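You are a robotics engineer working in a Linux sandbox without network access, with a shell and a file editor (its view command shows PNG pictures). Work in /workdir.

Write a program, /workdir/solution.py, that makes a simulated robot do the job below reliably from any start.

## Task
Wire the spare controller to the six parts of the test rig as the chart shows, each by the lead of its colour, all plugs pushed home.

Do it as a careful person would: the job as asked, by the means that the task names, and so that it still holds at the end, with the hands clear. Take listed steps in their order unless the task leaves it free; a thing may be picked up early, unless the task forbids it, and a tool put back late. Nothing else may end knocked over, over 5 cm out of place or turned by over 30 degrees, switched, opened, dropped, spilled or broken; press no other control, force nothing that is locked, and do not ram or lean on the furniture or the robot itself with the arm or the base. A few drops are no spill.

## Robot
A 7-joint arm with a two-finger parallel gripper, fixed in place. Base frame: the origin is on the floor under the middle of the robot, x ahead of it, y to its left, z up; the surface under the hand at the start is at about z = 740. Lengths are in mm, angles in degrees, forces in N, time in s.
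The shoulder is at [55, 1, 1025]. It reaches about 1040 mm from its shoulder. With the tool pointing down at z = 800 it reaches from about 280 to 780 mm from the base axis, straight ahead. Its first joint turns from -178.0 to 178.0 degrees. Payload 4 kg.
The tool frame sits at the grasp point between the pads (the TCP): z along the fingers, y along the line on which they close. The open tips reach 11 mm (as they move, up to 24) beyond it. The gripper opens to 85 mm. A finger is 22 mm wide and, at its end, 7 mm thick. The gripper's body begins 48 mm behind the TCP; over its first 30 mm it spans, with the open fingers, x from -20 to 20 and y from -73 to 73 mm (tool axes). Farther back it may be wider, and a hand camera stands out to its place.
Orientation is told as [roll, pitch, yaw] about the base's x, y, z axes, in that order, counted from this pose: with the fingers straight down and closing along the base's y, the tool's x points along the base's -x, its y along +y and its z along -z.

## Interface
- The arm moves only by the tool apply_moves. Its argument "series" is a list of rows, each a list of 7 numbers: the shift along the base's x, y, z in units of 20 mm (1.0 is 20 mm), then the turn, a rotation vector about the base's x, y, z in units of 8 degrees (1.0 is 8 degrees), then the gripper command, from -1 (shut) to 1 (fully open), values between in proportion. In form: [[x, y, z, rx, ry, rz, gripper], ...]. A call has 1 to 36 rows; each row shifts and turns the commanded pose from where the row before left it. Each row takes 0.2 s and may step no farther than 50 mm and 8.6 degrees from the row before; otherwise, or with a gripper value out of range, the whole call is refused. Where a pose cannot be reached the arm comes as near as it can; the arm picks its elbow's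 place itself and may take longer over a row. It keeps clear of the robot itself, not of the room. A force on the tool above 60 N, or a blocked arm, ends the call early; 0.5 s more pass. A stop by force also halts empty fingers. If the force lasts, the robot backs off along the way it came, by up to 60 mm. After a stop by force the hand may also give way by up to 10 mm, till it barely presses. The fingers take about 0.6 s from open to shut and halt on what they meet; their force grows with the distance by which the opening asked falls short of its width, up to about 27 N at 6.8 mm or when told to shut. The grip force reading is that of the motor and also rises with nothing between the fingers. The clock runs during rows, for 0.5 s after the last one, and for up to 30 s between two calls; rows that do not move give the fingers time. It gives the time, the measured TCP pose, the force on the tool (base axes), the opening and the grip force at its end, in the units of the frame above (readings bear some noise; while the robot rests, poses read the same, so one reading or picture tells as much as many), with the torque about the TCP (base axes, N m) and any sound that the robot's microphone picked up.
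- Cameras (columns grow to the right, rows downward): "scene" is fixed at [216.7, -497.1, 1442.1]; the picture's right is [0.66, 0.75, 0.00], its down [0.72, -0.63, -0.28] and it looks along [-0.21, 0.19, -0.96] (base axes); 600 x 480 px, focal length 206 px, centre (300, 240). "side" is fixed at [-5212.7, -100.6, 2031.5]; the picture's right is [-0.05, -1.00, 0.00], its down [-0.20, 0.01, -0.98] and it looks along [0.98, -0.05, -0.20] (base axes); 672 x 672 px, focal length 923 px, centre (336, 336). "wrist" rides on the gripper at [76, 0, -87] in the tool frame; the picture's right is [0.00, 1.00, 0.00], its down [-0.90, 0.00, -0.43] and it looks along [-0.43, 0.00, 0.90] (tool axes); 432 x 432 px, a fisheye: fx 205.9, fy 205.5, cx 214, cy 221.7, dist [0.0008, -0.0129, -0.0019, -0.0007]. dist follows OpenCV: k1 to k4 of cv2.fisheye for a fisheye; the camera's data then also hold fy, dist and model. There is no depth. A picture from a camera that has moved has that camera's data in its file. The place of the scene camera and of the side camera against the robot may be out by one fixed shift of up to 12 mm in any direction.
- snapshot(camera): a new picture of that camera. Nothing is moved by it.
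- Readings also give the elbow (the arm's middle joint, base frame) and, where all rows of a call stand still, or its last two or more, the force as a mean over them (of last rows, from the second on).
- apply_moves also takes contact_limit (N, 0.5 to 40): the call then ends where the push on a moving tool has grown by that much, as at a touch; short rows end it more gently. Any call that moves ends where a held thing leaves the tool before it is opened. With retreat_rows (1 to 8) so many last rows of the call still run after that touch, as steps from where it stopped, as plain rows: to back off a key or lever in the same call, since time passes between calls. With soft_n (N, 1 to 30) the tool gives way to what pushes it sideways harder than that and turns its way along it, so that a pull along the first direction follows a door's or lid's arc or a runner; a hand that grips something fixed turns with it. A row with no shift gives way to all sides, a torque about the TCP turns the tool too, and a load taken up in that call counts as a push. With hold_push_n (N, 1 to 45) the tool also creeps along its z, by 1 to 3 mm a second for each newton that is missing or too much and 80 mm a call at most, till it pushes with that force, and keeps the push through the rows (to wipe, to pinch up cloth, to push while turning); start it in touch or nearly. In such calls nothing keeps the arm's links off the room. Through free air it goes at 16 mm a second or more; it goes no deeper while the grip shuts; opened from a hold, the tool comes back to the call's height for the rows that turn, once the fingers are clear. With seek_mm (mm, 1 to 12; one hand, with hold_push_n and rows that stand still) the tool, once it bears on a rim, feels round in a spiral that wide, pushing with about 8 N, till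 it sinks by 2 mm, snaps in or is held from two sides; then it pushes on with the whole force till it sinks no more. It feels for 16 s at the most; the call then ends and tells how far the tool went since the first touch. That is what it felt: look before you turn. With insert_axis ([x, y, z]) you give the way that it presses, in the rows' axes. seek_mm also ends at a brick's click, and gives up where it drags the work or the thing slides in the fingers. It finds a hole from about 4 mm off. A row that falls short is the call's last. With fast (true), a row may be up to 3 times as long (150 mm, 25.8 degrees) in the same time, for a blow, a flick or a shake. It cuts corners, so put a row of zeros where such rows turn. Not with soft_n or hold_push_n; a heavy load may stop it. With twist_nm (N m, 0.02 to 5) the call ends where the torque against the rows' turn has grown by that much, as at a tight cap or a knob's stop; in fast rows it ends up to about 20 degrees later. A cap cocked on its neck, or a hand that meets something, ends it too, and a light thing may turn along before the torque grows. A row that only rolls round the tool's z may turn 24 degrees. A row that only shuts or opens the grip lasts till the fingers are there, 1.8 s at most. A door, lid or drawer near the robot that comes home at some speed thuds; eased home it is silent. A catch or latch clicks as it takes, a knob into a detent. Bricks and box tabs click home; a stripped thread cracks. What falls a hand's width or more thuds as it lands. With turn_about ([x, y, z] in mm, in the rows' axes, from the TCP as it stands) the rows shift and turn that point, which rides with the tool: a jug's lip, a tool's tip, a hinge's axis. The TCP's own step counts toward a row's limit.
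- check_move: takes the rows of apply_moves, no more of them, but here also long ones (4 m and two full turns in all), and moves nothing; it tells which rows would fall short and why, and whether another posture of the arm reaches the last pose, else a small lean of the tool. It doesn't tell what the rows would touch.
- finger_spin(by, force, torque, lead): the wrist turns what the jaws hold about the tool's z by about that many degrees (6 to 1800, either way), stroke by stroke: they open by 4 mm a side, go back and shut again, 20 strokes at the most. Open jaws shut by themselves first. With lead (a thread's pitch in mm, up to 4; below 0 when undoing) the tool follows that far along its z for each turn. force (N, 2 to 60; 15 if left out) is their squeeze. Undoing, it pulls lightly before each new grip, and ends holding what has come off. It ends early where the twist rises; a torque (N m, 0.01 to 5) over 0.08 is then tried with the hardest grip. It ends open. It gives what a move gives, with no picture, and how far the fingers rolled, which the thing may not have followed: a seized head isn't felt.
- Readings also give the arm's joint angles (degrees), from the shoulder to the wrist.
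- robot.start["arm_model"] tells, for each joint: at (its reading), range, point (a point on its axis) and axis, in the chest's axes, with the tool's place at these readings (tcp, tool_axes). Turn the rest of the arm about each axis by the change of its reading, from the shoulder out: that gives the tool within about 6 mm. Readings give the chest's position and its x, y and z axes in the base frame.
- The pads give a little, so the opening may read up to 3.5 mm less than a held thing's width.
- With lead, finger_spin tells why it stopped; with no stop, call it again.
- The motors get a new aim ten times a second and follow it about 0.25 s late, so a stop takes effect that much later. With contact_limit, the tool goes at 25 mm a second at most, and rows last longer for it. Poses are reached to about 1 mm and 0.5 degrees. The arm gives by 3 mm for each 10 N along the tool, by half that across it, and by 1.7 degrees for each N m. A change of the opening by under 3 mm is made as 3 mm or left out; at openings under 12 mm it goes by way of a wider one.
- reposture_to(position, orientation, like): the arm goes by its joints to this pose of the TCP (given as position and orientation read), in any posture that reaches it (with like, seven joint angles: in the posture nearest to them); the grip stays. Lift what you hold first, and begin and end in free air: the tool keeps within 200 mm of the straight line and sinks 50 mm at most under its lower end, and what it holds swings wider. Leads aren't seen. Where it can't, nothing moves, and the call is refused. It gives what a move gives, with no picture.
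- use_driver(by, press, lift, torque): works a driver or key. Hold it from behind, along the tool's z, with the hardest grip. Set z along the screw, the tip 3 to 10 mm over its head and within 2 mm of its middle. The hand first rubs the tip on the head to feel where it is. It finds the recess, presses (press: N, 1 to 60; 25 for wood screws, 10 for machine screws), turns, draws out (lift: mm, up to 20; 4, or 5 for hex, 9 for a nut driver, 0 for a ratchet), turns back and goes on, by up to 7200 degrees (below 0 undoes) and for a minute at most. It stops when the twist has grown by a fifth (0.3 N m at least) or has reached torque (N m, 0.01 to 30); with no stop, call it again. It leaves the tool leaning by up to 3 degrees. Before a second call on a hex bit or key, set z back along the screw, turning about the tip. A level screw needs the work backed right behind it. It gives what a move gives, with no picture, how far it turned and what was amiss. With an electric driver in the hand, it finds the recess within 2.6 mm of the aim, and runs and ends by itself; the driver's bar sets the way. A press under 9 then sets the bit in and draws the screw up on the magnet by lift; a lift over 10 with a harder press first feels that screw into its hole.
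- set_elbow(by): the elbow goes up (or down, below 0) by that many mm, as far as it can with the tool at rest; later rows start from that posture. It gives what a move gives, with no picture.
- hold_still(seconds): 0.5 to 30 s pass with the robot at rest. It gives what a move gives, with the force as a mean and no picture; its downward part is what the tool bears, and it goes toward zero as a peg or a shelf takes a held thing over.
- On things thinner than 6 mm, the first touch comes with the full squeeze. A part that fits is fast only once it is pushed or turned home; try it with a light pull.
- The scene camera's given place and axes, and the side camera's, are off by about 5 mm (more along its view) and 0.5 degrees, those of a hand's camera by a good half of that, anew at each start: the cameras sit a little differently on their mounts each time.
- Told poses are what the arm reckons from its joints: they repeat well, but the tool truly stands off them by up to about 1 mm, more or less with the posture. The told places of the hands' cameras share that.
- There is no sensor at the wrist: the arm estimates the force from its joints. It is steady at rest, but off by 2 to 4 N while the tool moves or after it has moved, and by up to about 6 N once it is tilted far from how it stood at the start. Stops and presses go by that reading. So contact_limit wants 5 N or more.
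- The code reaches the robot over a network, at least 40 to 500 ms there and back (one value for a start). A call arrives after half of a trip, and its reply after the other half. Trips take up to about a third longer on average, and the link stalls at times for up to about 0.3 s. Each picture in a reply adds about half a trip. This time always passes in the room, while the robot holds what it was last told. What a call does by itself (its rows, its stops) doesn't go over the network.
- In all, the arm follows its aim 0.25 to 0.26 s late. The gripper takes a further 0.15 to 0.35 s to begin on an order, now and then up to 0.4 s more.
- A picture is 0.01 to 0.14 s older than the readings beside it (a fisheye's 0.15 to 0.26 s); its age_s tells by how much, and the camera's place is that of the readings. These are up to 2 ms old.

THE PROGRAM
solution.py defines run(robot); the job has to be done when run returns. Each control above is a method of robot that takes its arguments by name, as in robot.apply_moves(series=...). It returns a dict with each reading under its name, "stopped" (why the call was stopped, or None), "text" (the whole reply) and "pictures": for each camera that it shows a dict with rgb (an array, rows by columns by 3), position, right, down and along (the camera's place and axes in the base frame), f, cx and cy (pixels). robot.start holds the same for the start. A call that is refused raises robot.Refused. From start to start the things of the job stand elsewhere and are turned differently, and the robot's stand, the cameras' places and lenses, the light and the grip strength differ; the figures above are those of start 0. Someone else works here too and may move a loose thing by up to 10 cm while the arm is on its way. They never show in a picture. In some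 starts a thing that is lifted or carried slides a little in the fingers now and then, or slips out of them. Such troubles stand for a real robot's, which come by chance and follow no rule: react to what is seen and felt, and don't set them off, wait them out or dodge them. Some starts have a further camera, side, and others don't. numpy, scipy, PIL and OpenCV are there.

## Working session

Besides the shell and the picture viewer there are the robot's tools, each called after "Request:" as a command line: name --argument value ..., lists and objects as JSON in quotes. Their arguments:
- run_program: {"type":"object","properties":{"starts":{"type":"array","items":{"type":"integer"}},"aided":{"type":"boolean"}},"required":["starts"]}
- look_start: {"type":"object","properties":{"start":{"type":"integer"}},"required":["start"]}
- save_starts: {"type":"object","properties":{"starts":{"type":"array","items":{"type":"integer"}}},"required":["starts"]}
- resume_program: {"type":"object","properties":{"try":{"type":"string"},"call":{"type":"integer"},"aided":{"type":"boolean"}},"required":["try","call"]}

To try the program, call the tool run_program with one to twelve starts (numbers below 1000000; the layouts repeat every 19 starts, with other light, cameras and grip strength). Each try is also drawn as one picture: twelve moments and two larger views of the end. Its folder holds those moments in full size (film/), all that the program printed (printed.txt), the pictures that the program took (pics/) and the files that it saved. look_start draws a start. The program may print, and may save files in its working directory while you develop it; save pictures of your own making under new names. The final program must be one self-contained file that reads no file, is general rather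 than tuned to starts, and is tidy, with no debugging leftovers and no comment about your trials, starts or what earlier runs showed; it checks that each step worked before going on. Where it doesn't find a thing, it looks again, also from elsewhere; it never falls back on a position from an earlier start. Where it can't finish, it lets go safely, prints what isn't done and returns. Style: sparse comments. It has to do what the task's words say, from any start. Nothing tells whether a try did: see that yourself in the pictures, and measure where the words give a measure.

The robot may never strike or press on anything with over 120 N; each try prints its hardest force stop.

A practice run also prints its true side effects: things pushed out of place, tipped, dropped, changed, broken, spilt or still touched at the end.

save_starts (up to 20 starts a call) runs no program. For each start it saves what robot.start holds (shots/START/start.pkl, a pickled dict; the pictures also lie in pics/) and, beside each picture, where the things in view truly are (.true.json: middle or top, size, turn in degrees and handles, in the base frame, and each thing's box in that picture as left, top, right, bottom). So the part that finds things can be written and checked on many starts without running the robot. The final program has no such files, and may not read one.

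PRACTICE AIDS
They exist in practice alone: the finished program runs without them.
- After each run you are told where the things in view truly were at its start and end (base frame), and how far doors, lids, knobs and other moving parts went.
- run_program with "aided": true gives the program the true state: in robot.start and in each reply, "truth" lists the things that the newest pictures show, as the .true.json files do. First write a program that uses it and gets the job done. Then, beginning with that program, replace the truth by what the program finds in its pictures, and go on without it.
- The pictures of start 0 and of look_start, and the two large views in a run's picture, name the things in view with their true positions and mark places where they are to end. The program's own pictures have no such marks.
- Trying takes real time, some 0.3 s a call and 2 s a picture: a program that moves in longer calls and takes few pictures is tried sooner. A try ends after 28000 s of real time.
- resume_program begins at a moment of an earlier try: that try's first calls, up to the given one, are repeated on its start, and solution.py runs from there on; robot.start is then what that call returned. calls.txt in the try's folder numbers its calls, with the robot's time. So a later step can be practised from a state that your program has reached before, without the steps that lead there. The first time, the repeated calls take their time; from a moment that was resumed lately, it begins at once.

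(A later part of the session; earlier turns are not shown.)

View /workdir/v/a.png

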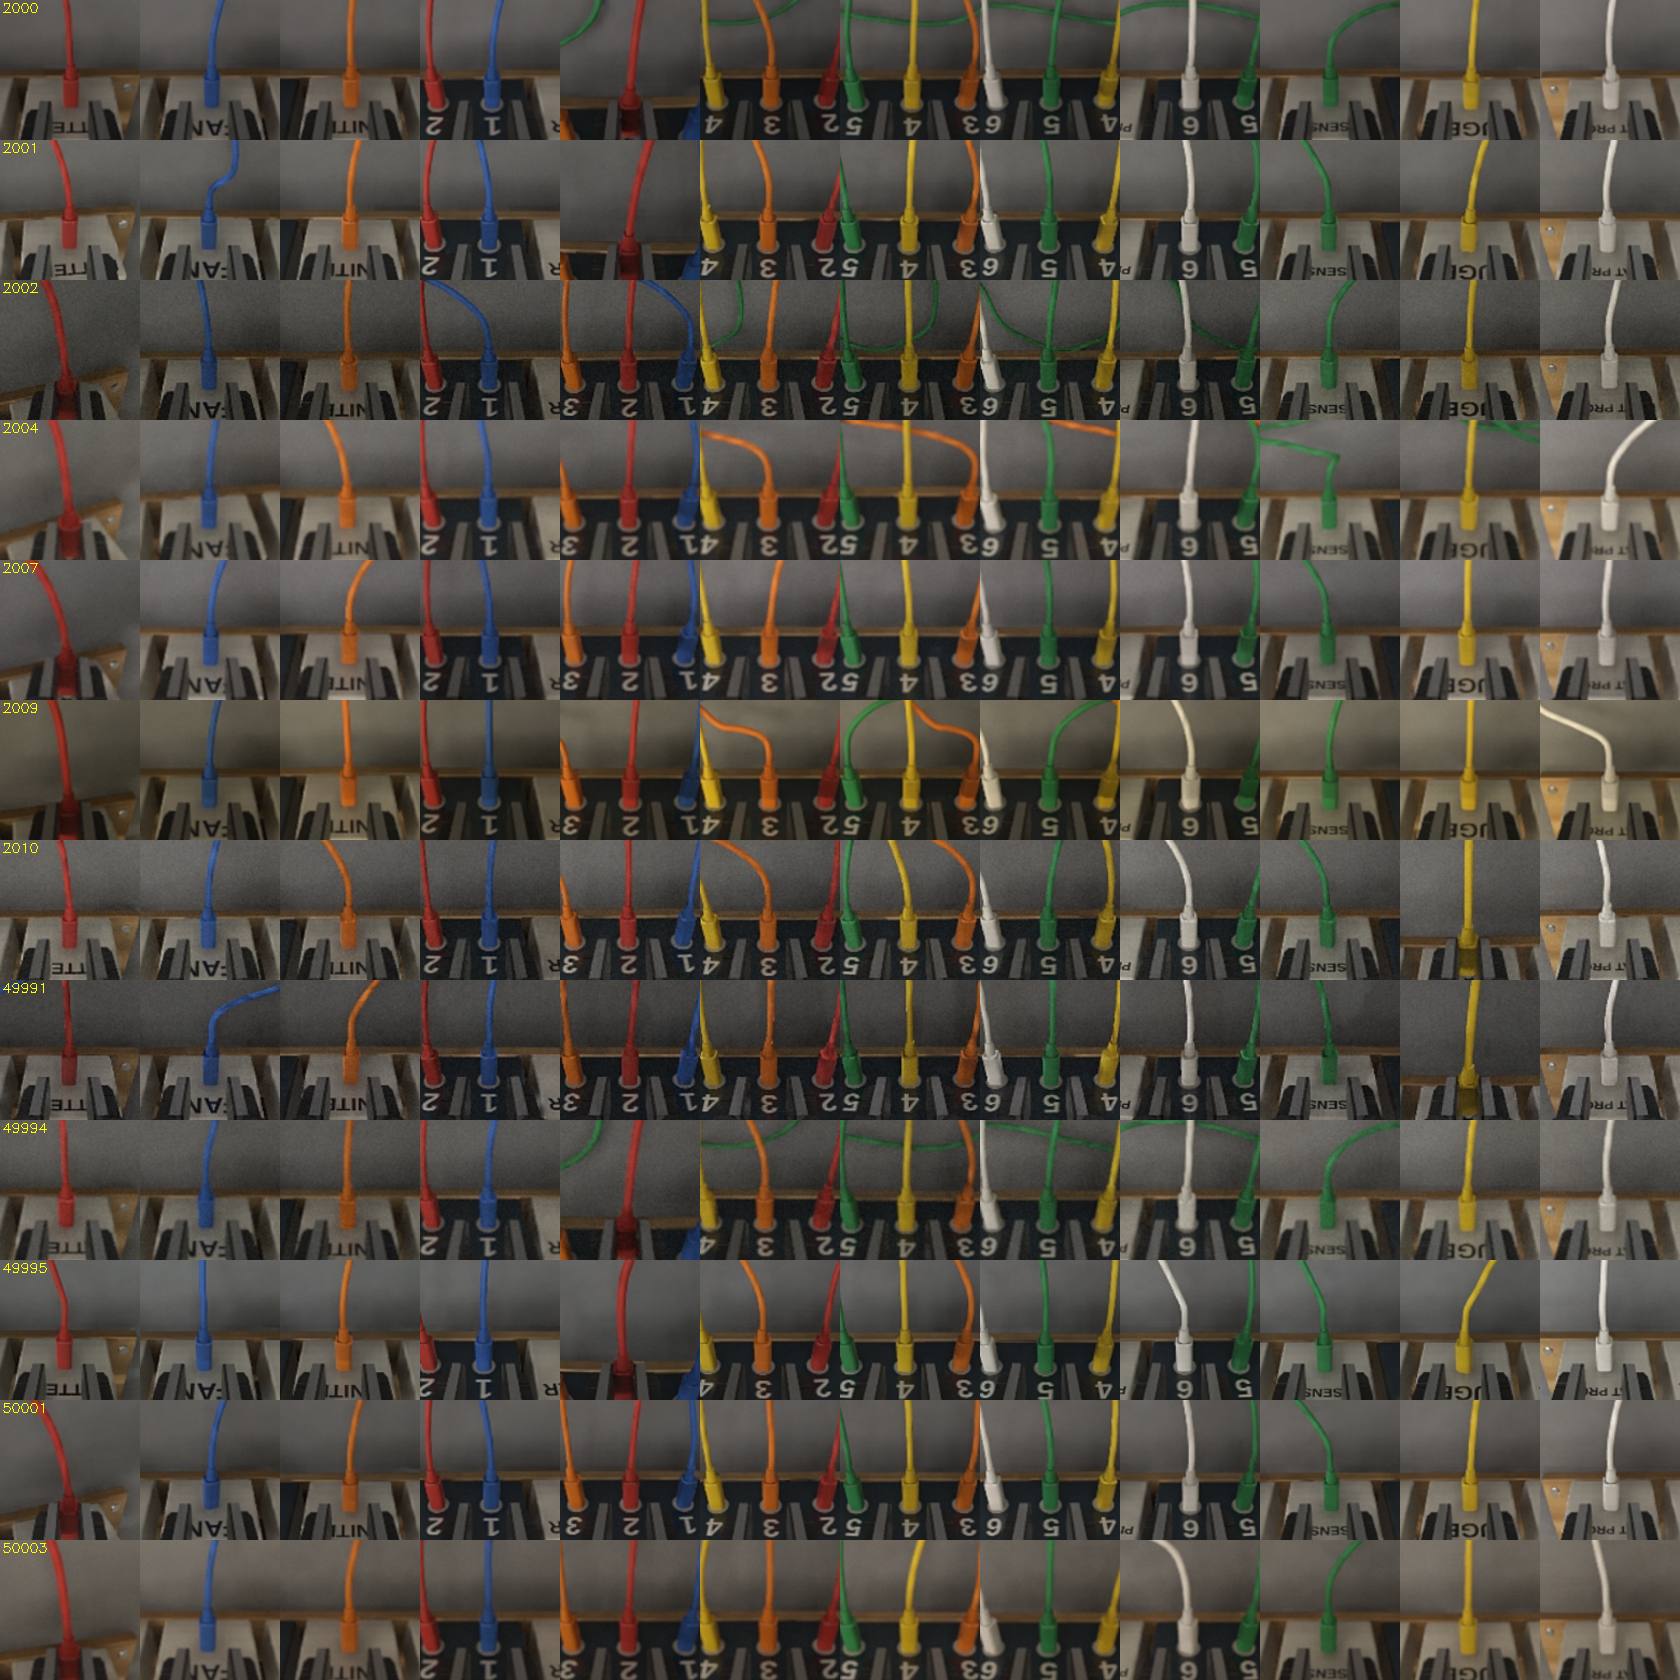

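```bash
cd /workdir && md5sum solution.py bak/final_042.py && python3 -m py_compile solution.py && echo compiled && wc -l solution.py && grep -nE "open\(|pickle|truth|imwrite|\.save\(|np\.load" solution.py; echo "grep rc=$?"
```

```text
d565345c6a79cc7cd7f0223921efd6da  solution.py
d565345c6a79cc7cd7f0223921efd6da  bak/final_042.py
compiled
1374 solution.py
464:    def open(self):
grep rc=0
```

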